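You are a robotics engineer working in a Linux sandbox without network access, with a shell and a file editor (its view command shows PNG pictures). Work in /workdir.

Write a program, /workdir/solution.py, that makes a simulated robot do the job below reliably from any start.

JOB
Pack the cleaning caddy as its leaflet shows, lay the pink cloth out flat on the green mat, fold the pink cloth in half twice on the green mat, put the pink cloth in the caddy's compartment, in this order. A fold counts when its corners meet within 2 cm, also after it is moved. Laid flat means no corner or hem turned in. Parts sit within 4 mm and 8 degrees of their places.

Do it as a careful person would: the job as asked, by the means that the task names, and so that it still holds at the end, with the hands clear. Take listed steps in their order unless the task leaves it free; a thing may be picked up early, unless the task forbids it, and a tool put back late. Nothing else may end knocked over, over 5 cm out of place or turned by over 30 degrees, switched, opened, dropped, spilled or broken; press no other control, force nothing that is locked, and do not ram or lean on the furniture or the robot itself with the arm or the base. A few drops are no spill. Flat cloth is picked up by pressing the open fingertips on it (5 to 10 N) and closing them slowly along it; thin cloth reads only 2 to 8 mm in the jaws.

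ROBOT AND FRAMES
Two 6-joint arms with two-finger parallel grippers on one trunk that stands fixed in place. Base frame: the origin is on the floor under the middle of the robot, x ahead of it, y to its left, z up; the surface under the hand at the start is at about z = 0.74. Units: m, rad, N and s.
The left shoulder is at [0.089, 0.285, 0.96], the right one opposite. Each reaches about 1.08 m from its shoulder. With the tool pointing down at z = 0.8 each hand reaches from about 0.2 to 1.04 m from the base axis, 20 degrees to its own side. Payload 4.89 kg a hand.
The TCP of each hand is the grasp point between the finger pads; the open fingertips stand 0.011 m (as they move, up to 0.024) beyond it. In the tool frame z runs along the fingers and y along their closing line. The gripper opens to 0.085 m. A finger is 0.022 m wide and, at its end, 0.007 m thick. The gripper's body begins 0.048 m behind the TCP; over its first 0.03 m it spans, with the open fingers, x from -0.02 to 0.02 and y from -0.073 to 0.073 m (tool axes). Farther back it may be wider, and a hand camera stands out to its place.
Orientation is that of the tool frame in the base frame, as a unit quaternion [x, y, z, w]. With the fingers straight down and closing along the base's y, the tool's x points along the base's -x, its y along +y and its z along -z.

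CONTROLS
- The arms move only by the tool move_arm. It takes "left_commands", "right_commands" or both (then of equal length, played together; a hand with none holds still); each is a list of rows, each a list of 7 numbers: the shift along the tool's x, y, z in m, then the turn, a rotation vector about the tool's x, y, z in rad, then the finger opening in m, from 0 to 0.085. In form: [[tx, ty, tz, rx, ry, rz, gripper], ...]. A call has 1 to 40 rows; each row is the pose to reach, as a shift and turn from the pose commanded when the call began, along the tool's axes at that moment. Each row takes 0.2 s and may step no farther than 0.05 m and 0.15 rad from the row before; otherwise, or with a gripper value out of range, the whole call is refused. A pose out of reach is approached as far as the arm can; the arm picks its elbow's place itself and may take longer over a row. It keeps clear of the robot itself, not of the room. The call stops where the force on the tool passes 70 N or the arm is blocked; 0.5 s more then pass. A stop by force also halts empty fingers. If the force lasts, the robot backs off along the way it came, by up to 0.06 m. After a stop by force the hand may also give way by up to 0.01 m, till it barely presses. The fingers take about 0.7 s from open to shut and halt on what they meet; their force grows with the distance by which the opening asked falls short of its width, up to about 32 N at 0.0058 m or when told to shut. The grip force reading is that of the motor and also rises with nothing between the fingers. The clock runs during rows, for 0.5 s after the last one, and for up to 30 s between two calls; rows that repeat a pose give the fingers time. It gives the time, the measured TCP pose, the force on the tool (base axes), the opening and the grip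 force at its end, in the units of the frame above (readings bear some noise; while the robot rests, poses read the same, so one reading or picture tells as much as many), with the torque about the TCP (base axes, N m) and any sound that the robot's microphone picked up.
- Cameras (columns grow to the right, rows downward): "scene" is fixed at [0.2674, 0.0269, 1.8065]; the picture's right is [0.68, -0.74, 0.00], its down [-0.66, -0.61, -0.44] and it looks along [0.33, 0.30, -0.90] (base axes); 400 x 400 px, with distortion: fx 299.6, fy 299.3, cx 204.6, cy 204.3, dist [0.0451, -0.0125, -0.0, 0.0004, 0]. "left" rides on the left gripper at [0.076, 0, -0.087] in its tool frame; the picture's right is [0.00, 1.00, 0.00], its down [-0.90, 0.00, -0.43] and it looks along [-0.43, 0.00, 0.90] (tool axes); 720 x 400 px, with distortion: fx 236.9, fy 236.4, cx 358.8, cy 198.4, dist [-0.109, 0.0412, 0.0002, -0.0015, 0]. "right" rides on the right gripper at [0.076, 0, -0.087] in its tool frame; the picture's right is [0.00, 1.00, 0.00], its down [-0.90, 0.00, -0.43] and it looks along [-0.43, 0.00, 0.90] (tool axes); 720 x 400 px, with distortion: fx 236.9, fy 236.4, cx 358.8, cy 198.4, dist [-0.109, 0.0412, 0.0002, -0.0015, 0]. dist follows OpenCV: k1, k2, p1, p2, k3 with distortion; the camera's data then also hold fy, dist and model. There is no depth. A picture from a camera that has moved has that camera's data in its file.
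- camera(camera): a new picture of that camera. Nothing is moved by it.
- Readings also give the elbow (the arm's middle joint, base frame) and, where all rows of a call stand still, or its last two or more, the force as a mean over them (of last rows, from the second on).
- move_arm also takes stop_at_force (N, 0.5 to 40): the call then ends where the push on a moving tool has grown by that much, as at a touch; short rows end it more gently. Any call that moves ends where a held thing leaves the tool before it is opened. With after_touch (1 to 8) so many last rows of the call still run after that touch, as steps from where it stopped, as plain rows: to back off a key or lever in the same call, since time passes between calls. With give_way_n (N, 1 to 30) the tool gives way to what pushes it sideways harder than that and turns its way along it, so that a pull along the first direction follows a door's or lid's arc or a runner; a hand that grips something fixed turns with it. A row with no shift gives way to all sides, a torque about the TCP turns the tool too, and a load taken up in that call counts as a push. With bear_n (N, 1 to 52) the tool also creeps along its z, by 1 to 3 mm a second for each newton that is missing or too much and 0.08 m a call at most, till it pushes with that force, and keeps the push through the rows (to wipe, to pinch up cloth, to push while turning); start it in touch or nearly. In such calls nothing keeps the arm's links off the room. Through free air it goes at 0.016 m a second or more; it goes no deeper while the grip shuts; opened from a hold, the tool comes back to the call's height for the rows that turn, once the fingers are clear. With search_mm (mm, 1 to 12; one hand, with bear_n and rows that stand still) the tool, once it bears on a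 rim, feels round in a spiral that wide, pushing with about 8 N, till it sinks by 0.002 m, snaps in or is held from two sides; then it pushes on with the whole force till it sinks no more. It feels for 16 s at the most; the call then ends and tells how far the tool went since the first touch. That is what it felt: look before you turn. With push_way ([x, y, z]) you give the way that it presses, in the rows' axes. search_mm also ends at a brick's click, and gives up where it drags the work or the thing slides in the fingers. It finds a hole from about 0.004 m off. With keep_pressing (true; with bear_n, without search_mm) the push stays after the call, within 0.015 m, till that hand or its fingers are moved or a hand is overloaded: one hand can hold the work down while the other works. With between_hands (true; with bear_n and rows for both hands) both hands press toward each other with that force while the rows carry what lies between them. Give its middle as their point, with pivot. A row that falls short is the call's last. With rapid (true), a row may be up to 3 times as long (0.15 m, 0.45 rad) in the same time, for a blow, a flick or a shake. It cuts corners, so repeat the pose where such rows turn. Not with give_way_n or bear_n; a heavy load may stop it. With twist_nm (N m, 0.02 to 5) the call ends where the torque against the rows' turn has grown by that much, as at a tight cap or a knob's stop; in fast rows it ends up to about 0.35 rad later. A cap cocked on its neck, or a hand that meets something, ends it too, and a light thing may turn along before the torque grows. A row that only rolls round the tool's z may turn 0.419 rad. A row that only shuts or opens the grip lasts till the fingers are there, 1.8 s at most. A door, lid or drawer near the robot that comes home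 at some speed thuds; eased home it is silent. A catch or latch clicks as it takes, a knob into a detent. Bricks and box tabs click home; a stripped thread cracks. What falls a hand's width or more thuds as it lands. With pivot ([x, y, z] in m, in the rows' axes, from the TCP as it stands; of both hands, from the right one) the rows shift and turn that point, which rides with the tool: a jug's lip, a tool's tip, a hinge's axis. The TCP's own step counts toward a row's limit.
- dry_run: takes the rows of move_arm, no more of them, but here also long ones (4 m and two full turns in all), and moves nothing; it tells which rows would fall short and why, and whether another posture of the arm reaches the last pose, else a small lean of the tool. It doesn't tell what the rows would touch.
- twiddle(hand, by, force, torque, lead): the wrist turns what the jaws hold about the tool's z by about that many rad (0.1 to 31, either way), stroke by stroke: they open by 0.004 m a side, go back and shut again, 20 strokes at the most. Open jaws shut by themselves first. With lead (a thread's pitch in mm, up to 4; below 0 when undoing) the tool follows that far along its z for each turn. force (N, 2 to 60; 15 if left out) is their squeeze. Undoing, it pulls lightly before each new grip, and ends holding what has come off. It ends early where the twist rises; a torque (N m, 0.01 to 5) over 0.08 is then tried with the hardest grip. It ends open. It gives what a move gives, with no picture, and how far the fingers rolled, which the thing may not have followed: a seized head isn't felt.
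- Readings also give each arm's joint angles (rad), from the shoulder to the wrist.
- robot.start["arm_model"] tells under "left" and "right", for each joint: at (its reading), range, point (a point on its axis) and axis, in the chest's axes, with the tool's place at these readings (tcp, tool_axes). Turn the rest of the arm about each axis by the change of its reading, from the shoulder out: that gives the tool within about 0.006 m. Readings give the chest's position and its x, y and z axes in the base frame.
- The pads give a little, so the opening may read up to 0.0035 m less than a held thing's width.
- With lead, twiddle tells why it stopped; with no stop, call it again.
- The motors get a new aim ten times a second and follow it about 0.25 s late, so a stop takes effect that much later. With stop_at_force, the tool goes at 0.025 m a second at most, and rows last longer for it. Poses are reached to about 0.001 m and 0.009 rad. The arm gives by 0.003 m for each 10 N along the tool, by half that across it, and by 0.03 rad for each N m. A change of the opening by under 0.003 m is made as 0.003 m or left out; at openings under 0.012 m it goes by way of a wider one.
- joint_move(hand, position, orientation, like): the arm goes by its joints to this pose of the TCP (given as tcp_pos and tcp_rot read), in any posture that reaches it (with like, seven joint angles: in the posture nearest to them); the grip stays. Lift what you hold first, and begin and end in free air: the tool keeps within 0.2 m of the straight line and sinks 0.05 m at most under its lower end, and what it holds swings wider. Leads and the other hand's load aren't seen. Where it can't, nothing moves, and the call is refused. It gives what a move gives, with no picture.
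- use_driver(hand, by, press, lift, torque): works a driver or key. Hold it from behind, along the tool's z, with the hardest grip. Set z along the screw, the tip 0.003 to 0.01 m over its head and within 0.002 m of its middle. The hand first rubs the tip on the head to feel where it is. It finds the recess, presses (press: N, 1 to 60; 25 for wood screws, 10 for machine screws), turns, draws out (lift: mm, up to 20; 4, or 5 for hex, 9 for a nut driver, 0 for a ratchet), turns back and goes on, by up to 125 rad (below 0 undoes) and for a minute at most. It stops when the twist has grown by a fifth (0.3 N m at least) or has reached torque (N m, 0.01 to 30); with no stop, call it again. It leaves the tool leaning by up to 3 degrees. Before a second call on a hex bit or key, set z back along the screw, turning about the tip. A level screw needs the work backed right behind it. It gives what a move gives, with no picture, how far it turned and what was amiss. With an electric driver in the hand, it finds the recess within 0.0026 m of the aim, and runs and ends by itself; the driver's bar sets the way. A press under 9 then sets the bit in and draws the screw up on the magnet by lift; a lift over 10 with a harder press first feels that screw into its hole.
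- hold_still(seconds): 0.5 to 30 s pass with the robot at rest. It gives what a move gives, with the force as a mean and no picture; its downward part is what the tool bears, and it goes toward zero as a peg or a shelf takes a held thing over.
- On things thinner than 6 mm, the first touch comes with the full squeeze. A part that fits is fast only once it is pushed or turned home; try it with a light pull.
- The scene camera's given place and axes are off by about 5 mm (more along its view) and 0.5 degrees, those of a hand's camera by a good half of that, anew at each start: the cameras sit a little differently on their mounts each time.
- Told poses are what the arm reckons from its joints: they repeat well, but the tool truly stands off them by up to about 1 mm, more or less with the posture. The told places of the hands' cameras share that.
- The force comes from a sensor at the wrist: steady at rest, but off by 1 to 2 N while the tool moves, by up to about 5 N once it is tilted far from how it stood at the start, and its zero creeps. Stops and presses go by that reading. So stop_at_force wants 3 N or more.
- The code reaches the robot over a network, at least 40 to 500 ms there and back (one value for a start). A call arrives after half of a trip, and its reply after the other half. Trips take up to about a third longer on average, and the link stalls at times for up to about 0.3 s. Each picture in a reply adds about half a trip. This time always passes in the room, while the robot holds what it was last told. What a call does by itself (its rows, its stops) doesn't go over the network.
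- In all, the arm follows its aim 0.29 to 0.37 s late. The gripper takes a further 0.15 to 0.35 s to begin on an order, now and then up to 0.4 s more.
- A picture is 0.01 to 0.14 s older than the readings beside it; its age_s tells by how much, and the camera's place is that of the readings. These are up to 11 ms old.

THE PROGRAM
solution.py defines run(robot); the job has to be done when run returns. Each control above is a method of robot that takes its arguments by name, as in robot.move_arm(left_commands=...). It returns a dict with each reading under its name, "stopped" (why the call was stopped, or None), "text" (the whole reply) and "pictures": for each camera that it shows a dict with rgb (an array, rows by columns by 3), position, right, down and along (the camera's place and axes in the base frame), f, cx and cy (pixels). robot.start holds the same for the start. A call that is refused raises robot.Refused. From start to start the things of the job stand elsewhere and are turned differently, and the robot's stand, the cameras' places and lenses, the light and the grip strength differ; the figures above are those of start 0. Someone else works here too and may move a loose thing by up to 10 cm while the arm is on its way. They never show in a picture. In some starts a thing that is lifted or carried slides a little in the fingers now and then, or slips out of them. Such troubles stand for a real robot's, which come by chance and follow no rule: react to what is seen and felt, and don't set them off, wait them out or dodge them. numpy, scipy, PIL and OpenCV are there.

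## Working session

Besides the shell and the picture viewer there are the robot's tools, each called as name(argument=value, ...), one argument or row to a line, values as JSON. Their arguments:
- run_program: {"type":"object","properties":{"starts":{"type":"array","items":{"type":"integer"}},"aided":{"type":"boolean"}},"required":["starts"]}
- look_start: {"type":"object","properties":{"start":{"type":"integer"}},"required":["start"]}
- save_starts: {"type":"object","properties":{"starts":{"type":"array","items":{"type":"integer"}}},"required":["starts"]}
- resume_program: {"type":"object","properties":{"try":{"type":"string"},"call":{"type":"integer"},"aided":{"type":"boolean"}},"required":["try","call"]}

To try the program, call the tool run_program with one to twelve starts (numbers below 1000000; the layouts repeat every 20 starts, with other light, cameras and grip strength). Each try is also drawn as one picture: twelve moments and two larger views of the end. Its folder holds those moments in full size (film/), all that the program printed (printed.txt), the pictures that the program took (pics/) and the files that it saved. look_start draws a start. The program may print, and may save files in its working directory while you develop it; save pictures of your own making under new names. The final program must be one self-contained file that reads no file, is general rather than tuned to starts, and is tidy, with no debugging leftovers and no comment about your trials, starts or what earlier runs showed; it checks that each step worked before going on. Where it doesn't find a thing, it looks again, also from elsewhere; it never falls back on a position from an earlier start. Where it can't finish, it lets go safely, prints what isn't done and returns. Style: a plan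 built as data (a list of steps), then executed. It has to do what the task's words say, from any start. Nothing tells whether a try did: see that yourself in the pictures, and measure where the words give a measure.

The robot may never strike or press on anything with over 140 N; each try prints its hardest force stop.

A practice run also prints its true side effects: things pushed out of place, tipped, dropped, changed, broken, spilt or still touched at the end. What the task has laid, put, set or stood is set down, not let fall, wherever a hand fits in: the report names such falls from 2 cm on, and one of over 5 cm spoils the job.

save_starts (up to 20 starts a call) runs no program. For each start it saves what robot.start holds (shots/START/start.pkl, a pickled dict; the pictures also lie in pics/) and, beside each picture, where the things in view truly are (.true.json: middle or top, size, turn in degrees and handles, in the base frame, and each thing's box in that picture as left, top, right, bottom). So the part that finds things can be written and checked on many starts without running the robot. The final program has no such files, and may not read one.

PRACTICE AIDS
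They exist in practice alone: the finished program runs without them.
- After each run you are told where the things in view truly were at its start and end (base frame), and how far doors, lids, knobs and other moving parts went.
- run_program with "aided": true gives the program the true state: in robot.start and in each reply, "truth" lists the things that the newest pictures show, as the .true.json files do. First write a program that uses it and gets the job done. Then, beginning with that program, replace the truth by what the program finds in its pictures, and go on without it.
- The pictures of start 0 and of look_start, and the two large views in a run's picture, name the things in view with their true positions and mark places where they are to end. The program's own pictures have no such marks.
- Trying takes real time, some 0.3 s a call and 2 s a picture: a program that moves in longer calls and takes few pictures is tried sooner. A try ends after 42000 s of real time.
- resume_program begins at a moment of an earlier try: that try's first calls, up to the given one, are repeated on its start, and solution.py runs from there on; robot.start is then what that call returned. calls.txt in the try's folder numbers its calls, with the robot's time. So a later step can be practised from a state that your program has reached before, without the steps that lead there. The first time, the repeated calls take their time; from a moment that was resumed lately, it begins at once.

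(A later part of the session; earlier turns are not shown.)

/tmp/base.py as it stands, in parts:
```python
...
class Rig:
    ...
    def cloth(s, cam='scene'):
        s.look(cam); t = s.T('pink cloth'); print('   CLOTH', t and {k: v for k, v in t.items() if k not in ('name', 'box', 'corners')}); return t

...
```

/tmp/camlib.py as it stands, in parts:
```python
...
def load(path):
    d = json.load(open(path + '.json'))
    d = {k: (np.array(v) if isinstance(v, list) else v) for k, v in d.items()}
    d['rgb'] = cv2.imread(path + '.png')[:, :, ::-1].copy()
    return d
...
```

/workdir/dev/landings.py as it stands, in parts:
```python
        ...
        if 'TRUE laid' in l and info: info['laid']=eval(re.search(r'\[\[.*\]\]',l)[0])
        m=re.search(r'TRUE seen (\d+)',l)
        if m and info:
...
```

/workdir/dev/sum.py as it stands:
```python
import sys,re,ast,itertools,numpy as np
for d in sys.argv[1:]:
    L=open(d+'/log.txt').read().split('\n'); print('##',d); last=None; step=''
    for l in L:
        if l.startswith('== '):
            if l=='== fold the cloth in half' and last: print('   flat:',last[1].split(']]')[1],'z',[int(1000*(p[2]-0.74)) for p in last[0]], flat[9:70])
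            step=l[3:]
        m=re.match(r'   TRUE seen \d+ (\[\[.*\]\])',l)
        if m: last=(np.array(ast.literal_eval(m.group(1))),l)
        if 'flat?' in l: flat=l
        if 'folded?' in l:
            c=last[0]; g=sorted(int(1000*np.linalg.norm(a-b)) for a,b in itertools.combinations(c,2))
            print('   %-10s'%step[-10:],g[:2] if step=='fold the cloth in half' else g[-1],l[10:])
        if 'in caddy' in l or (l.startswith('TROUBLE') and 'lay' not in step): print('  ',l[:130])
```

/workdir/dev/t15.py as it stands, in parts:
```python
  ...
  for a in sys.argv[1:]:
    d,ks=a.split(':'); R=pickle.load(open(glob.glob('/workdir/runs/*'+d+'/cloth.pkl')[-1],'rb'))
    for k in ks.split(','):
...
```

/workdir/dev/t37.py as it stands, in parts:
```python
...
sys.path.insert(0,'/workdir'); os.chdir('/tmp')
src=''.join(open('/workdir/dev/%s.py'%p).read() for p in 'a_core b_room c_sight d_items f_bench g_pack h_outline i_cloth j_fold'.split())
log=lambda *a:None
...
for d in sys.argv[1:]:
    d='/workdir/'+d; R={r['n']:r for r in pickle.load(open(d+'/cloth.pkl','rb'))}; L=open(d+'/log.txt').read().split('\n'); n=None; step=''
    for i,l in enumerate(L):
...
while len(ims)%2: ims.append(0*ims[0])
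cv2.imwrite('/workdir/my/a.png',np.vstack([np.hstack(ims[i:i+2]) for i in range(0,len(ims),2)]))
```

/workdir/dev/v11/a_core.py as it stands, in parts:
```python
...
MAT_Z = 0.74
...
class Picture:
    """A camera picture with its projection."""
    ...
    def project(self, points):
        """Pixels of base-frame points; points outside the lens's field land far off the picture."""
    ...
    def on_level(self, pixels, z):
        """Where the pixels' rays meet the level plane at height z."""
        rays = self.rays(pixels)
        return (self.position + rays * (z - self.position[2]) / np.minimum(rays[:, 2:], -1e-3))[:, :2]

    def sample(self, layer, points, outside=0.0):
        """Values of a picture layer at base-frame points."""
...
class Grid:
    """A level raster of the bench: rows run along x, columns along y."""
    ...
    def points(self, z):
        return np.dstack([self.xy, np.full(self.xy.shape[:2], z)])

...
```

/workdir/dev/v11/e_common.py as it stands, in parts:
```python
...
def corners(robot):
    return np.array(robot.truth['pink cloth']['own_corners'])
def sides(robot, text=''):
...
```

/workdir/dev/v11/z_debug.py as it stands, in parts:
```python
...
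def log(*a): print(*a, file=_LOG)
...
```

```bash
cd /workdir; python3 dev/sum.py runs/049_* | cut -c1-150; python3 dev/vec.py runs/049_* | cut -c1-220
```

```text
## runs/049_start601
   flat:  01 291 23 293 03 288 12 296 02 412 13 413 open 1.0 z [1, 4, 1, 8] sides [0.292 0.294 0.296 0.294] stray 0.005 area 0.997 [0.011
   th in half [4, 8]  sides [0.1461 0.2923 0.1482 0.2981] stray 0.0034
   half again 14  sides [0.1491 0.1539 0.1433 0.1461] stray 0.0070
   ompartment 14  sides [0.1499 0.1542 0.1421 0.146 ] stray 0.0075
   ompartment 15  sides [0.1546 0.1572 0.14   0.1393] stray 0.0089
      in caddy [0.0902132  0.08906338] [0.00774281 0.00586878]
## runs/049_start602
   TROUBLE the contact cleaner can has slipped from the fingers
   flat:  01 289 23 285 03 292 12 286 02 417 13 397 open 0.99 z [3, 13, 1, 1] sides [0.29  0.293 0.286 0.294] stray 0.005 area 0.974 [0.03 
   th in half [7, 18]  sides [0.148  0.2984 0.1485 0.2955] stray 0.0113
   half again 35  sides [0.1508 0.1546 0.1476 0.1495] stray 0.0069
   ompartment 34  sides [0.1497 0.1553 0.148  0.1497] stray 0.0073
   ompartment 34  sides [0.1581 0.1612 0.1329 0.1403] stray 0.0127
      in caddy [0.08655195 0.08560903] [0.00126333 0.00973912]
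## runs/049_start603
   flat:  01 295 23 289 03 288 12 293 02 416 13 408 open 0.99 z [1, 4, 1, 1] sides [0.29  0.287 0.292 0.295] stray 0.006 area 0.978 [0.017
   th in half [10, 10]  sides [0.1475 0.2932 0.1482 0.3027] stray 0.0090
   half again 16  sides [0.1469 0.1479 0.149  0.149 ] stray 0.0043
   ompartment 16  sides [0.1467 0.1481 0.1493 0.148 ] stray 0.0042
   ompartment 17  sides [0.1613 0.1525 0.1338 0.1362] stray 0.0115
      in caddy [0.08276911 0.08543514] [0.00179211 0.00351018]
## runs/049_start607
   flat:  01 294 23 294 03 291 12 291 02 412 13 416 open 0.99 z [1, 4, 3, 1] sides [0.292 0.295 0.293 0.294] stray 0.005 area 0.993 [0.018
   th in half [5, 15]  sides [0.1507 0.2945 0.1471 0.2978] stray 0.0043
   half again 162  sides [0.2061 0.1119 0.1633 0.2243] stray 0.0315
   TROUBLE the fold is not neat
   flat:  01 294 23 287 03 292 12 293 02 415 13 409 open 0.98 z [1, 4, 10, 1] sides [0.295 0.289 0.294 0.292] stray 0.006 area 0.989 [0.015
   th in half [8, 12]  sides [0.1472 0.3001 0.1495 0.2971] stray 0.0076
   half again 20  sides [0.1455 0.1512 0.1484 0.149 ] stray 0.0053
   ompartment 18  sides [0.147  0.1521 0.1479 0.1496] stray 0.0046
   ompartment 18  sides [0.1593 0.1545 0.1376 0.1385] stray 0.0093
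      in caddy [0.07705998 0.08773331] [-0.00201628  0.00774453]
## runs/049_start608
   flat:  01 296 23 288 03 294 12 296 02 416 13 413 open 1.0 z [1, 3, 1, 1] sides [0.295 0.296 0.296 0.289] stray 0.006 area 0.997 [0.009
   th in half [4, 7]  sides [0.1479 0.2951 0.1483 0.299 ] stray 0.0039
   half again 10  sides [0.149  0.1465 0.148  0.1514] stray 0.0033
   ompartment 10  sides [0.149  0.1469 0.1477 0.1509] stray 0.0029
   ompartment 15  sides [0.1594 0.1533 0.1312 0.131 ] stray 0.0102
      in caddy [0.08456079 0.08084959] [0.00076365 0.00010226]
## runs/049_start609
   flat:  01 290 23 289 03 291 12 292 02 413 13 409 open 0.98 z [1, 6, 3, 2] sides [0.295 0.293 0.291 0.294] stray 0.005 area 0.995 [0.016
   th in half [21, 29]  sides [0.1454 0.3025 0.1473 0.2968] stray 0.0040
   half again 42  sides [0.148  0.1521 0.1454 0.1494] stray 0.0099
   ompartment 42  sides [0.1481 0.1521 0.1452 0.1494] stray 0.0104
   ompartment 44  sides [0.1589 0.1515 0.1355 0.1442] stray 0.0112
      in caddy [0.08587521 0.08533435] [0.00192661 0.00172752]
## runs/049_start610
   TROUBLE stopped in row 6 (left hand): the held thing left the tool; the commanded pose is now the measured one
   flat:  01 292 23 290 03 286 12 292 02 415 13 405 open 0.99 z [-4, 9, 1, 1] sides [0.291 0.295 0.291 0.292] stray 0.007 area 0.986 [0.019
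   th in half [11, 23]  sides [0.1481 0.2915 0.1483 0.2961] stray 0.0032
   half again 28  sides [0.1478 0.1499 0.1472 0.1504] stray 0.0035
   ompartment 23  sides [0.1481 0.1501 0.1474 0.1501] stray 0.0034
   ompartment 22  sides [0.1514 0.1512 0.1322 0.1351] stray 0.0102
      in caddy [0.07907443 0.0810717 ] [-0.00519334  0.00349802]
## runs/049_start614
   TROUBLE the flux pen does not go into its well
   flat:  01 289 23 291 03 292 12 290 02 416 13 406 open 0.99 z [1, 16, 1, 2] sides [0.295 0.293 0.294 0.289] stray 0.006 area 0.988 [0.021
   th in half [11, 13]  sides [0.1462 0.3031 0.1457 0.2949] stray 0.0066
   half again 53  sides [0.1558 0.1719 0.1457 0.15  ] stray 0.0253
   TROUBLE the fold is not neat
## runs/049_start615
   TROUBLE stopped in row 4 (left hand): the held thing left the tool; the commanded pose is now the measured one
   TROUBLE stopped in row 15 (left hand): the held thing left the tool; the commanded pose is now the measured one
   TROUBLE stopped in row 12 (left hand): the held thing left the tool; the commanded pose is now the measured one
   TROUBLE stopped in row 5 (left hand): the held thing left the tool; the commanded pose is now the measured one
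   TROUBLE the fingers have missed the solder tube
   TROUBLE the solder tube has slipped from the fingers
## runs/049_start616
   flat:  01 293 23 293 03 291 12 289 02 412 13 413 open 1.0 z [1, 3, 1, 1] sides [0.292 0.295 0.295 0.294] stray 0.005 area 0.998 [0.017
   th in half [3, 3]  sides [0.1484 0.295  0.1478 0.2978] stray 0.0046
   half again 11  sides [0.1503 0.1495 0.1466 0.1504] stray 0.0062
   ompartment 11  sides [0.1507 0.149  0.1473 0.1491] stray 0.0063
   ompartment 15  sides [0.1533 0.1495 0.1379 0.1479] stray 0.0070
      in caddy [0.08438773 0.08451447] [-0.00645468  0.0070423 ]
## runs/049_start617
   flat:  01 291 23 294 03 290 12 297 02 414 13 414 open 0.99 z [5, 5, 1, 1] sides [0.293 0.291 0.294 0.295] stray 0.006 area 0.994 [0.008
   th in half [2, 3]  sides [0.1467 0.2947 0.149  0.2968] stray 0.0060
   half again 13  sides [0.1535 0.1527 0.1445 0.1479] stray 0.0070
   ompartment 12  sides [0.1536 0.1522 0.145  0.1484] stray 0.0070
   ompartment 15  sides [0.1556 0.1526 0.1386 0.1448] stray 0.0085
      in caddy [0.08074487 0.0850998 ] [0.0010173  0.00654632]
## runs/049_start619
   flat:  01 294 23 293 03 290 12 290 02 414 13 412 open 1.0 z [1, 3, 1, 4] sides [0.292 0.293 0.293 0.29 ] stray 0.005 area 0.987 [0.018
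   th in half [5, 5]  sides [0.1487 0.2936 0.1478 0.2995] stray 0.0030
   half again 13  sides [0.1518 0.1497 0.1449 0.1474] stray 0.0114
   ompartment 12  sides [0.1511 0.1494 0.1456 0.1473] stray 0.0113
   ompartment 11  sides [0.1529 0.1526 0.1305 0.1332] stray 0.0081
      in caddy [0.08798683 0.08033859] [0.00384289 0.00684904]

601 F1 L-R near [-1  4 -1] far [ 3  2 -8] 
      F2 nR(  1,  0, 6) nL( -4,  5, 2) fR(  6, -5, 0) fL( -2,  0, 1) max 14
      ST nR(  2,  3, 7) nL( -6,  4, 2) fR(  6, -5, 0) fL( -4, -2, 1) max 15
602 F1 L-R near [6 5 0] far [10 15  0] 
      F2 nR( -2, -9, 3) nL(-10,  8, 1) fR( 22, -7, 2) fL(-10,  7, 0) max 35
      ST nR( -3, -1, 6) nL( -7,  7, 2) fR( 21, -9, 2) fL(-11,  4, 0) max 34
603 F1 L-R near [6 8 0] far [8 7 0] 
      F2 nR( -1, -2, 4) nL( -3,  9, 4) fR(  4, -5, 0) fL(  0, -2, 0) max 16
      ST nR(  1,  3, 6) nL( -5,  7, 4) fR(  4, -7, 0) fL( -1, -4, 1) max 17
607 F1 L-R near [-3 14 -6] far [-1  4 -3] 
      F2 nR( 34,-71, 2) nL(-42, 72,-10) fR( 29,-51, 0) fL(-21, 49,-8) max 162
607 F1 L-R near [  3   2 -12] far [7 5 1] 
      F2 nR(  4, -2,20) nL( -5,  6, 3) fR(  6, -4, 3) fL( -4,  0, 2) max 20
      ST nR(  5,  0,16) nL( -5,  8, 3) fR(  5, -7, 3) fL( -4, -2, 2) max 18
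608 F1 L-R near [-2  2 -7] far [-2  4 -1] 
      F2 nR(  0,  1,10) nL( -1,  0, 4) fR(  1, -3, 0) fL(  0,  2, 2) max 10
      ST nR(  4,  4,10) nL( -4,  4, 4) fR(  2, -8, 0) fL( -2,  0, 2) max 15
609 F1 L-R near [-2 29 -3] far [ -7  18 -10] 
      F2 nR(  0,-12, 6) nL( -4, 21, 8) fR(  4,-20, 0) fL( -1, 11, 8) max 42
      ST nR(  4, -6, 8) nL( -6, 20, 5) fR(  5,-24, 0) fL( -4, 10, 7) max 44
610 F1 L-R near [ -5   3 -10] far [-12  19   5] 
      F2 nR(  3, -2,27) nL( -5, -2,16) fR( -1, -8, 1) fL(  2, 10, 1) max 28
      ST nR(  4,  1,20) nL( -6, -1,13) fR( -2, -9, 1) fL(  4,  8, 1) max 22
614 F1 L-R near [10  5 -2] far [ 7 11 -3] 
      F2 nR(  8,-18, 0) nL(-10, 26, 7) fR( 14,-21, 0) fL(-12, 13, 0) max 53
616 F1 L-R near [ 2  3 -1] far [ 1  3 -1] 
      F2 nR( -1,  1, 5) nL( -2,  4, 4) fR(  3, -5, 0) fL( -1,  0, 3) max 11
      ST nR(  4,  5, 7) nL( -4,  6, 6) fR(  2, -7, 0) fL( -2, -3, 4) max 15
617 F1 L-R near [ 1  0 -2] far [ 1  3 -2] 
      F2 nR( -1,  3, 4) nL( -3,  4, 2) fR(  6, -6, 0) fL( -1, -2, 2) max 13
      ST nR(  2,  5, 6) nL( -5,  5, 2) fR(  5, -6, 0) fL( -2, -3, 2) max 15
619 F1 L-R near [-1  4 -3] far [ 0  3 -5] 
      F2 nR(  0,  2,11) nL( -3,  2, 9) fR(  3, -4, 0) fL(  0,  0, 4) max 13
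      ST nR(  4,  2,10) nL( -4,  2, 8) fR(  2, -4, 0) fL( -2,  0, 4) max 11
```

```bash
cd /workdir; for s in 602 609 610 607; do echo "#### $s"; tac runs/049_start$s/log.txt | sed '/^== fold the cloth in half again/q' | tac | grep -E "TRUE|PINCH|folded|best|^==" | cut -c1-190; done
```

```text
#### 602
== fold the cloth in half again
   PINCH left try 0 open 0.045 w 0.0027 corner 0 174mm
   PINCH right try 0 open 0.045 w 0.0056 corner 3 115mm
   TRUE pinched [[0.755, -0.035, 0.741], [0.492, -0.043, 0.741], [0.492, -0.049, 0.742], [0.736, -0.055, 0.741]] 01 263 23 244 03 28 12 6 02 263 13 244 open 0.43
   TRUE lifted [[0.614, -0.039, 0.767], [0.613, -0.036, 0.772], [0.606, -0.053, 0.775], [0.616, -0.054, 0.801]] 01 6 23 28 03 37 12 19 02 18 13 34 open 0.11
   TRUE hang [[0.389, -0.038, 0.671], [0.389, -0.032, 0.68], [0.381, -0.054, 0.686], [0.396, -0.052, 0.701]] 01 11 23 21 03 34 12 24 02 23 13 30 open 0.11
   TRUE laid [[0.469, -0.038, 0.741], [0.47, -0.037, 0.742], [0.477, -0.054, 0.744], [0.502, -0.052, 0.743]] 01 2 23 25 03 36 12 18 02 18 13 35 open 0.25
   TRUE seen 16 [[0.469, -0.038, 0.741], [0.469, -0.037, 0.742], [0.477, -0.054, 0.744], [0.501, -0.052, 0.743]] 01 1 23 24 03 35 12 19 02 18 13 35 open 0.26
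   folded? sides [0.1508 0.1546 0.1476 0.1495] stray 0.0069
   best hand left gap 0.004 [-0.73 -0.68]
   TRUE worked [[0.469, -0.038, 0.741], [0.469, -0.038, 0.742], [0.476, -0.054, 0.741], [0.501, -0.052, 0.741]] 01 1 23 25 03 35 12 17 02 17 13 35 open 0.26
== put the cloth in the compartment
   TRUE seen 17 [[0.469, -0.038, 0.741], [0.469, -0.038, 0.742], [0.476, -0.054, 0.741], [0.501, -0.052, 0.743]] 01 1 23 25 03 35 12 17 02 17 13 35 open 0.26
   folded? sides [0.1497 0.1553 0.148  0.1497] stray 0.0073
   PINCH left try 0 open 0.050 w 0.0036 corner 3 154mm
   TRUE pinched [[0.478, -0.035, 0.741], [0.479, -0.035, 0.742], [0.49, -0.047, 0.743], [0.511, -0.05, 0.742]] 01 1 23 21 03 36 12 16 02 17 13 35 open 0.22
   TRUE drawn [[0.496, -0.019, 0.741], [0.497, -0.02, 0.742], [0.507, -0.031, 0.741], [0.53, -0.03, 0.742]] 01 2 23 23 03 36 12 15 02 16 13 34 open 0.21
   TRUE drawn [[0.574, 0.165, 0.741], [0.575, 0.166, 0.742], [0.589, 0.158, 0.741], [0.611, 0.167, 0.742]] 01 2 23 24 03 37 12 16 02 17 13 36 open 0.2
   TRUE drawn [[0.613, 0.274, 0.772], [0.615, 0.277, 0.771], [0.624, 0.269, 0.775], [0.647, 0.274, 0.774]] 01 4 23 24 03 34 12 13 02 12 13 32 open 0.21
   TRUE drawn [[0.638, 0.315, 0.746], [0.641, 0.318, 0.747], [0.645, 0.311, 0.751], [0.67, 0.302, 0.748]] 01 4 23 27 03 35 12 9 02 9 13 33 open 0.23
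   TRUE seen 18 [[0.637, 0.315, 0.746], [0.641, 0.318, 0.748], [0.645, 0.31, 0.752], [0.669, 0.302, 0.748]] 01 5 23 26 03 35 12 10 02 11 13 32 open 0.25
   folded? sides [0.1581 0.1612 0.1329 0.1403] stray 0.0127
#### 609
== fold the cloth in half again
   PINCH left try 0 open 0.045 w 0.0048 corner 0 166mm
   PINCH right try 0 open 0.045 w 0.0048 corner 2 128mm
   TRUE pinched [[0.438, -0.011, 0.741], [0.702, -0.016, 0.741], [0.698, -0.043, 0.746], [0.441, -0.041, 0.744]] 01 264 23 257 03 30 12 28 02 262 13 262 open 0.45
   TRUE lifted [[0.565, -0.02, 0.77], [0.571, -0.025, 0.772], [0.589, -0.042, 0.778], [0.55, -0.034, 0.78]] 01 8 23 40 03 23 12 25 02 34 13 24 open 0.08
   TRUE hang [[0.34, -0.021, 0.676], [0.343, -0.025, 0.675], [0.361, -0.042, 0.678], [0.33, -0.044, 0.691]] 01 5 23 34 03 29 12 25 02 30 13 28 open 0.08
   TRUE laid [[0.425, -0.006, 0.748], [0.429, -0.016, 0.748], [0.434, -0.047, 0.741], [0.43, -0.039, 0.746]] 01 11 23 10 03 33 12 32 02 43 13 23 open 0.24
   TRUE seen 38 [[0.425, -0.006, 0.749], [0.428, -0.016, 0.749], [0.433, -0.047, 0.741], [0.429, -0.039, 0.747]] 01 10 23 11 03 33 12 32 02 43 13 23 open 0.26
   folded? sides [0.148  0.1521 0.1454 0.1494] stray 0.0099
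   best hand left gap 0.004 [-0.72 -0.7 ]
   TRUE worked [[0.425, -0.007, 0.743], [0.428, -0.016, 0.742], [0.433, -0.048, 0.741], [0.429, -0.04, 0.742]] 01 10 23 9 03 33 12 32 02 42 13 24 open 0.26
== put the cloth in the compartment
   TRUE seen 39 [[0.424, -0.007, 0.747], [0.428, -0.016, 0.746], [0.433, -0.048, 0.741], [0.429, -0.039, 0.745]] 01 10 23 11 03 32 12 33 02 42 13 23 open 0.26
   folded? sides [0.1481 0.1521 0.1452 0.1494] stray 0.0104
   PINCH left try 0 open 0.050 w 0.0039 corner 0 149mm
   TRUE pinched [[0.431, 0.004, 0.745], [0.434, -0.004, 0.744], [0.438, -0.037, 0.741], [0.436, -0.026, 0.743]] 01 9 23 11 03 30 12 33 02 42 13 22 open 0.23
   TRUE drawn [[0.445, 0.01, 0.743], [0.449, 0.003, 0.743], [0.46, -0.029, 0.741], [0.454, -0.018, 0.744]] 01 8 23 13 03 29 12 34 02 42 13 22 open 0.22
   TRUE drawn [[0.535, 0.267, 0.743], [0.542, 0.263, 0.743], [0.567, 0.239, 0.741], [0.556, 0.246, 0.744]] 01 8 23 13 03 30 12 35 02 43 13 22 open 0.21
   TRUE drawn [[0.573, 0.389, 0.762], [0.576, 0.383, 0.768], [0.592, 0.364, 0.791], [0.587, 0.372, 0.784]] 01 9 23 12 03 31 12 34 02 43 13 22 open 0.21
   TRUE drawn [[0.595, 0.432, 0.75], [0.598, 0.423, 0.751], [0.608, 0.389, 0.746], [0.606, 0.406, 0.752]] 01 10 23 18 03 28 12 36 02 45 13 19 open 0.24
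   TRUE seen 40 [[0.595, 0.432, 0.751], [0.597, 0.423, 0.753], [0.606, 0.389, 0.746], [0.605, 0.406, 0.754]] 01 9 23 19 03 28 12 36 02 45 13 19 open 0.26
   folded? sides [0.1589 0.1515 0.1355 0.1442] stray 0.0112
#### 610
== fold the cloth in half again
   PINCH left try 0 open 0.045 w 0.0052 corner 3 159mm
   PINCH right try 0 open 0.045 w 0.0044 corner 3 118mm
   TRUE pinched [[0.388, -0.047, 0.741], [0.393, -0.048, 0.751], [0.651, -0.052, 0.742], [0.639, -0.032, 0.748]] 01 11 23 24 03 252 12 258 02 263 13 247 open 0.45
   TRUE lifted [[0.518, -0.047, 0.767], [0.507, -0.051, 0.776], [0.539, -0.05, 0.773], [0.534, -0.032, 0.777]] 01 15 23 19 03 24 12 32 02 22 13 33 open 0.07
   TRUE hang [[0.296, -0.047, 0.674], [0.286, -0.054, 0.687], [0.311, -0.054, 0.677], [0.312, -0.036, 0.682]] 01 18 23 19 03 21 12 27 02 17 13 32 open 0.08
   TRUE laid [[0.378, -0.052, 0.757], [0.386, -0.052, 0.768], [0.382, -0.058, 0.742], [0.385, -0.04, 0.742]] 01 14 23 18 03 20 12 27 02 17 13 29 open 0.26
   TRUE seen 43 [[0.378, -0.052, 0.757], [0.386, -0.052, 0.768], [0.382, -0.058, 0.742], [0.385, -0.04, 0.742]] 01 14 23 18 03 20 12 27 02 17 13 29 open 0.27
   folded? sides [0.1478 0.1499 0.1472 0.1504] stray 0.0035
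   best hand left gap 0.004 [-0.69 -0.72]
   TRUE worked [[0.376, -0.054, 0.742], [0.379, -0.058, 0.743], [0.382, -0.058, 0.741], [0.39, -0.039, 0.741]] 01 5 23 21 03 21 12 4 02 7 13 22 open 0.27
== put the cloth in the compartment
   TRUE seen 44 [[0.376, -0.054, 0.745], [0.381, -0.056, 0.756], [0.382, -0.058, 0.742], [0.39, -0.039, 0.742]] 01 12 23 21 03 21 12 14 02 8 13 24 open 0.27
   folded? sides [0.1481 0.1501 0.1474 0.1501] stray 0.0034
   PINCH left try 0 open 0.050 w 0.0040 corner 3 155mm
   TRUE pinched [[0.382, -0.045, 0.744], [0.391, -0.046, 0.753], [0.387, -0.049, 0.741], [0.395, -0.03, 0.742]] 01 13 23 21 03 20 12 13 02 7 13 20 open 0.22
   TRUE drawn [[0.399, -0.036, 0.744], [0.407, -0.036, 0.752], [0.405, -0.04, 0.742], [0.41, -0.019, 0.742]] 01 11 23 22 03 20 12 11 02 7 13 20 open 0.23
   TRUE drawn [[0.482, 0.094, 0.743], [0.489, 0.096, 0.752], [0.489, 0.092, 0.741], [0.487, 0.113, 0.742]] 01 12 23 21 03 20 12 12 02 8 13 20 open 0.22
   TRUE drawn [[0.521, 0.227, 0.779], [0.533, 0.228, 0.789], [0.525, 0.224, 0.778], [0.53, 0.228, 0.762]] 01 16 23 17 03 19 12 14 02 5 13 27 open 0.21
   TRUE drawn [[0.541, 0.254, 0.759], [0.552, 0.255, 0.765], [0.545, 0.245, 0.747], [0.55, 0.262, 0.747]] 01 13 23 18 03 17 12 22 02 16 13 19 open 0.24
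   TRUE seen 45 [[0.541, 0.253, 0.759], [0.551, 0.255, 0.766], [0.544, 0.245, 0.747], [0.55, 0.262, 0.747]] 01 12 23 18 03 17 12 23 02 15 13 20 open 0.24
   folded? sides [0.1514 0.1512 0.1322 0.1351] stray 0.0102
#### 607
== fold the cloth in half again
   PINCH left try 0 open 0.045 w 0.0040 corner 3 181mm
   PINCH right try 0 open 0.045 w 0.0064 corner 3 120mm
   TRUE pinched [[0.796, -0.056, 0.743], [0.548, -0.053, 0.741], [0.545, -0.055, 0.751], [0.788, -0.059, 0.742]] 01 248 23 243 03 9 12 11 02 251 13 240 open 0.45
   TRUE lifted [[0.69, -0.051, 0.769], [0.66, -0.051, 0.782], [0.628, -0.051, 0.785], [0.687, -0.056, 0.779]] 01 33 23 60 03 12 12 32 02 64 13 28 open 0.09
   TRUE hang [[0.445, -0.053, 0.676], [0.432, -0.044, 0.682], [0.41, -0.053, 0.696], [0.45, -0.054, 0.684]] 01 17 23 42 03 9 12 28 02 40 13 21 open 0.09
   TRUE laid [[0.528, -0.054, 0.743], [0.527, -0.047, 0.744], [0.534, -0.057, 0.76], [0.538, -0.058, 0.744]] 01 7 23 17 03 11 12 20 02 18 13 16 open 0.25
   TRUE seen 35 [[0.528, -0.054, 0.743], [0.527, -0.047, 0.744], [0.536, -0.055, 0.761], [0.538, -0.058, 0.744]] 01 7 23 17 03 11 12 21 02 20 13 16 open 0.26
   folded? sides [0.1455 0.1512 0.1484 0.149 ] stray 0.0053
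   best hand left gap 0.004 [-0.7  -0.71]
   TRUE worked [[0.528, -0.054, 0.741], [0.527, -0.047, 0.742], [0.532, -0.062, 0.742], [0.538, -0.058, 0.741]] 01 7 23 7 03 11 12 16 02 9 13 16 open 0.26
== put the cloth in the compartment
   TRUE seen 36 [[0.528, -0.054, 0.743], [0.527, -0.047, 0.744], [0.534, -0.059, 0.756], [0.537, -0.058, 0.743]] 01 7 23 13 03 10 12 18 02 15 13 15 open 0.26
   folded? sides [0.147  0.1521 0.1479 0.1496] stray 0.0046
   PINCH left try 0 open 0.050 w 0.0044 corner 1 170mm
   TRUE pinched [[0.534, -0.044, 0.743], [0.533, -0.036, 0.744], [0.542, -0.048, 0.754], [0.543, -0.049, 0.743]] 01 8 23 11 03 10 12 18 02 14 13 16 open 0.22
   TRUE drawn [[0.549, -0.022, 0.743], [0.548, -0.014, 0.744], [0.555, -0.026, 0.753], [0.559, -0.026, 0.743]] 01 8 23 11 03 11 12 17 02 12 13 16 open 0.21
   TRUE drawn [[0.628, 0.206, 0.743], [0.624, 0.213, 0.744], [0.634, 0.204, 0.752], [0.639, 0.205, 0.742]] 01 8 23 11 03 11 12 16 02 11 13 17 open 0.2
   TRUE drawn [[0.665, 0.325, 0.772], [0.664, 0.328, 0.768], [0.671, 0.324, 0.778], [0.674, 0.325, 0.771]] 01 5 23 8 03 9 12 13 02 9 13 11 open 0.21
   TRUE drawn [[0.684, 0.359, 0.748], [0.683, 0.369, 0.749], [0.692, 0.36, 0.761], [0.693, 0.354, 0.748]] 01 10 23 14 03 10 12 17 02 15 13 18 open 0.23
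   TRUE seen 37 [[0.684, 0.359, 0.748], [0.683, 0.369, 0.749], [0.693, 0.361, 0.762], [0.693, 0.354, 0.749]] 01 10 23 15 03 10 12 18 02 17 13 18 open 0.25
   folded? sides [0.1593 0.1545 0.1376 0.1385] stray 0.0093
```

```bash
cd /workdir; cat > dev/f1.py <<'E'
import sys,re,ast,numpy as np
for d in sys.argv[1:]:
    L=open(d+'/log.txt').read().split('\n'); c=None
    for i,l in enumerate(L):
        m=re.match(r'   TRUE seen \d+ (\[\[.*\]\])',l)
        if m: c=np.array(ast.literal_eval(m.group(1)))*1000
        if l=='== fold the cloth in half':
            S=L[i:i+40]; order=np.argsort(c[:,1]); R=sorted(order[:2],key=lambda i:c[i,0]); Lf=sorted(order[2:],key=lambda i:c[i,0])
            p=[x for x in S if 'bear_n=7' in x][0]; far,near=[np.array(ast.literal_eval(x))*1000 for x in re.findall(r'[lr](\[[^\]]*\])',p)]
            w=[x.split(' w ')[1][:6] for x in S[:12] if 'PINCH' in x]
            a,b=(c[R[0]]+c[Lf[0]])/2,(c[R[1]]+c[Lf[1]])/2; u=(b-a)[:2]/np.linalg.norm((b-a)[:2]); off=[u[0]*(q-a)[1]-u[1]*(q-a)[0] for q in (near,far)]
            g=lambda k:np.array(ast.literal_eval(re.search(r'(\[\[.*\]\])',[x for x in S if 'TRUE '+k in x][0]).group(1)))*1000
            P,H,A=g('pinched'),g('hang'),g('laid'); f=lambda X,j:' '.join('%3d'%round(X[Lf[k],j]-X[R[k],j]) for k in (0,1))
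            print(d[-3:],'off %5.1f %5.1f'%tuple(off),'w',[int(float(x)*1e4) for x in w[::-1]],'drawn L',(c-P)[Lf,1].round(),'R',(P-c)[R,1].round(),'| hang zL',(H[Lf,2]-740).round(),'zR',(H[R,2]-740).round(),'dy',f(H,1),'| laid dy',f(A,1))
E
python3 dev/f1.py runs/048_* runs/049_*
```

```text
500 off   2.4   0.9 w [26, 26] drawn L [15. 14.] R [17. 17.] | hang zL [36. 31.] zR [33. 31.] dy  12  11 | laid dy   4   1
503 off   0.2  -2.2 w [28, 36] drawn L [15. 25.] R [17. 15.] | hang zL [33. 42.] zR [33. 36.] dy  15  18 | laid dy   0   6
504 off  -0.4   0.2 w [31, 23] drawn L [19. 15.] R [17. 15.] | hang zL [33. 35.] zR [33. 32.] dy   2   6 | laid dy   4   4
504 off  -0.8  -2.2 w [28, 28] drawn L [15. 16.] R [16. 17.] | hang zL [35. 31.] zR [35. 32.] dy   6   3 | laid dy   5   1
505 off  -3.2   0.4 w [28, 28] drawn L [17. 16.] R [14. 16.] | hang zL [33. 37.] zR [33. 36.] dy   6  10 | laid dy   2   9
506 off  -0.4  -3.2 w [40, 28] drawn L [17. 18.] R [18. 14.] | hang zL [33. 39.] zR [33. 36.] dy   8   8 | laid dy   2   8
507 off  -0.5  -1.3 w [23, 27] drawn L [15. 16.] R [16. 16.] | hang zL [33. 34.] zR [35. 36.] dy   8   7 | laid dy   4   3
509 off   0.8   0.5 w [28, 28] drawn L [17. 18.] R [17. 17.] | hang zL [33. 35.] zR [32. 32.] dy  14  10 | laid dy   3   4
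509 off  -1.2   0.1 w [28, 28] drawn L [18. 15.] R [16. 16.] | hang zL [33. 34.] zR [33. 34.] dy  13  15 | laid dy   2   1
510 off   3.1  -2.1 w [28, 28] drawn L [15. 18.] R [17. 15.] | hang zL [35. 32.] zR [33. 34.] dy   8   6 | laid dy   5   2
511 off   0.2  -2.0 w [27, 27] drawn L [18. 16.] R [17. 15.] | hang zL [34. 34.] zR [35. 32.] dy  17  13 | laid dy   4   8
512 off   2.0  -1.9 w [23, 28] drawn L [15. 18.] R [17. 16.] | hang zL [41. 34.] zR [35. 33.] dy   2   7 | laid dy   4   3
513 off   0.0   0.1 w [31, 31] drawn L [17. 15.] R [14. 16.] | hang zL [35. 30.] zR [36. 32.] dy   3   2 | laid dy   3   2
518 off   1.4  -1.1 w [23, 28, 20] drawn L [16. 32.] R [18. 32.] | hang zL [34. 51.] zR [34. 50.] dy   1  16 | laid dy   3   5
601 off  -1.3  -5.4 w [30, 30] drawn L [19. 16.] R [15. 11.] | hang zL [34. 33.] zR [32. 35.] dy   1  13 | laid dy   3   2
602 off   1.9  -0.5 w [27, 27] drawn L [16. 16.] R [16. 15.] | hang zL [41. 34.] zR [35. 34.] dy  12   7 | laid dy   5  16
603 off  -0.4  -5.8 w [38, 35, 0] drawn L [18. 20.] R [21. 12.] | hang zL [40. 35.] zR [42. 34.] dy   5  12 | laid dy   7   7
607 off  -2.8  -5.4 w [33, 40] drawn L [18. 18.] R [15. 14.] | hang zL [37. 35.] zR [34. 37.] dy   4  13 | laid dy  15   4
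607 off  -1.3   1.2 w [35, 33] drawn L [16. 15.] R [15. 17.] | hang zL [33. 34.] zR [35. 33.] dy   8   3 | laid dy   2   5
608 off  -1.7  -3.4 w [28, 28] drawn L [17. 12.] R [17. 13.] | hang zL [33. 34.] zR [33. 35.] dy   4   1 | laid dy   2   4
609 off  -1.4  -0.9 w [27, 27] drawn L [17. 18.] R [15. 15.] | hang zL [38. 41.] zR [35. 35.] dy  25  10 | laid dy  29  18
610 off  -1.9  -0.4 w [28, 28] drawn L [18. 17.] R [16. 14.] | hang zL [35. 40.] zR [36. 32.] dy  11  -1 | laid dy   2  19
614 off  -0.8  -2.5 w [28, 28] drawn L [18. 17.] R [16. 14.] | hang zL [40. 35.] zR [38. 33.] dy   9   3 | laid dy   5  10
616 off   1.1   1.7 w [28, 28] drawn L [16. 16.] R [19. 16.] | hang zL [34. 31.] zR [37. 31.] dy   2   5 | laid dy   3   3
617 off  -2.8  -7.4 w [37, 37] drawn L [18. 17.] R [18. 12.] | hang zL [33. 33.] zR [34. 34.] dy   1  17 | laid dy   0   3
619 off  -5.2  -3.2 w [28, 28] drawn L [18. 20.] R [13. 14.] | hang zL [34. 32.] zR [35. 31.] dy   4   7 | laid dy   4   4
```

```bash
cd /workdir; cat > dev/t38.py <<'E'
import sys,re,pickle,glob,os
os.chdir('/tmp')
src=''.join(open('/workdir/dev/%s.py'%p).read() for p in 'a_core b_room c_sight d_items f_bench g_pack h_outline i_cloth j_fold'.split())
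log=lambda *a:None
exec(src)
rows=[]
for a in sys.argv[1:]:
    d,k=(a.split(':')+['-1'])[:2]; d=glob.glob('/workdir/runs/*'+d)[-1]; R=pickle.load(open(d+'/cloth.pkl','rb')); L=open(d+'/log.txt').read().split('\n'); idx=[]; j=-1
    for l in L:
        m=re.match(r'   TRUE seen (\d+)',l)
        if m: j=int(m.group(1))-1
        if l=='== fold the cloth in half': idx.append(j)
    j=idx[int(k)]; ims=[]
    for r in R[j:j+3]:
        p=Picture(r['pic']); c=np.array(r['truth']['own_corners']); o=r['truth']; mid=np.array(o['middle'][:2])
        g=Grid(mid,0.175,0.0007); im=p.sample(p.rgb,g.points(MAT_Z+0.004)).astype(float)
        im=(np.clip(im/np.percentile(im,99.5),0,1)**1.3*255).astype(np.uint8)[:,:,::-1].copy()
        px=lambda q: tuple(int(round(v)) for v in ((np.asarray(q)[:2]-g.low)/g.cell)[::-1])
        for i,q in enumerate(c): cv2.circle(im,px(p.on_level(p.project(q),MAT_Z+0.004)[0]),3,[(255,0,0),(0,255,255),(255,255,0),(0,0,0)][i],1)
        im=im[::-1,::-1].copy(); cv2.putText(im,'%s z%s'%(d[-3:],(1000*c[:,2]-741).round().astype(int).tolist()),(3,18),0,0.6,(0,255,255),2); ims.append(im)
    while len(ims)<3: ims.append(0*ims[0])
    rows.append(np.hstack(ims))
cv2.imwrite('/workdir/my/a.png',np.vstack(rows))
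E
python3 dev/t38.py 602 609 610
```

```text
Traceback (most recent call last):
  File "/workdir/dev/t38.py", line 15, in <module>
    p=Picture(r['pic']); c=np.array(r['truth']['own_corners']); o=r['truth']; mid=np.array(o['middle'][:2])
                                                                                           ~^^^^^^^^^^
KeyError: 'middle'
```

View /workdir/my/a.png

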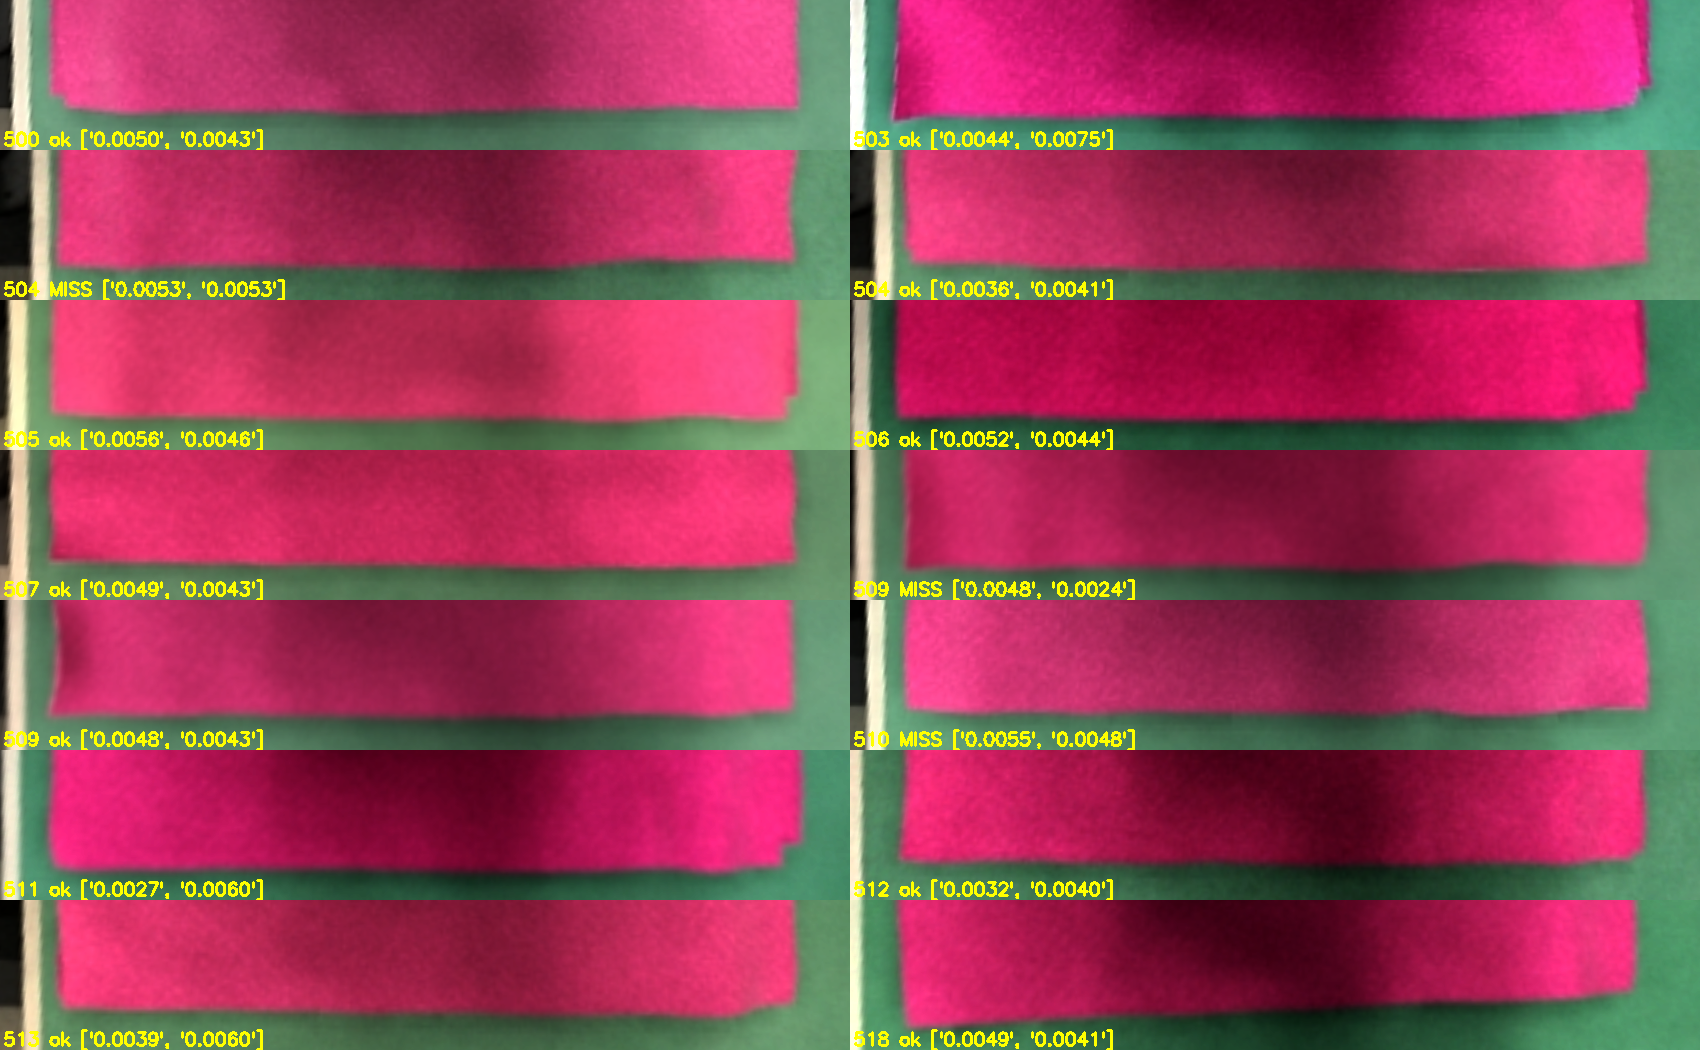

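```bash
cd /workdir; sed -i "s/mid=np.array(o\['middle'\]\[:2\])/mid=p.on_level(p.centre,MAT_Z)[0]/" dev/t38.py; python3 dev/t38.py 602 609 610
```

```text
(no output)
```

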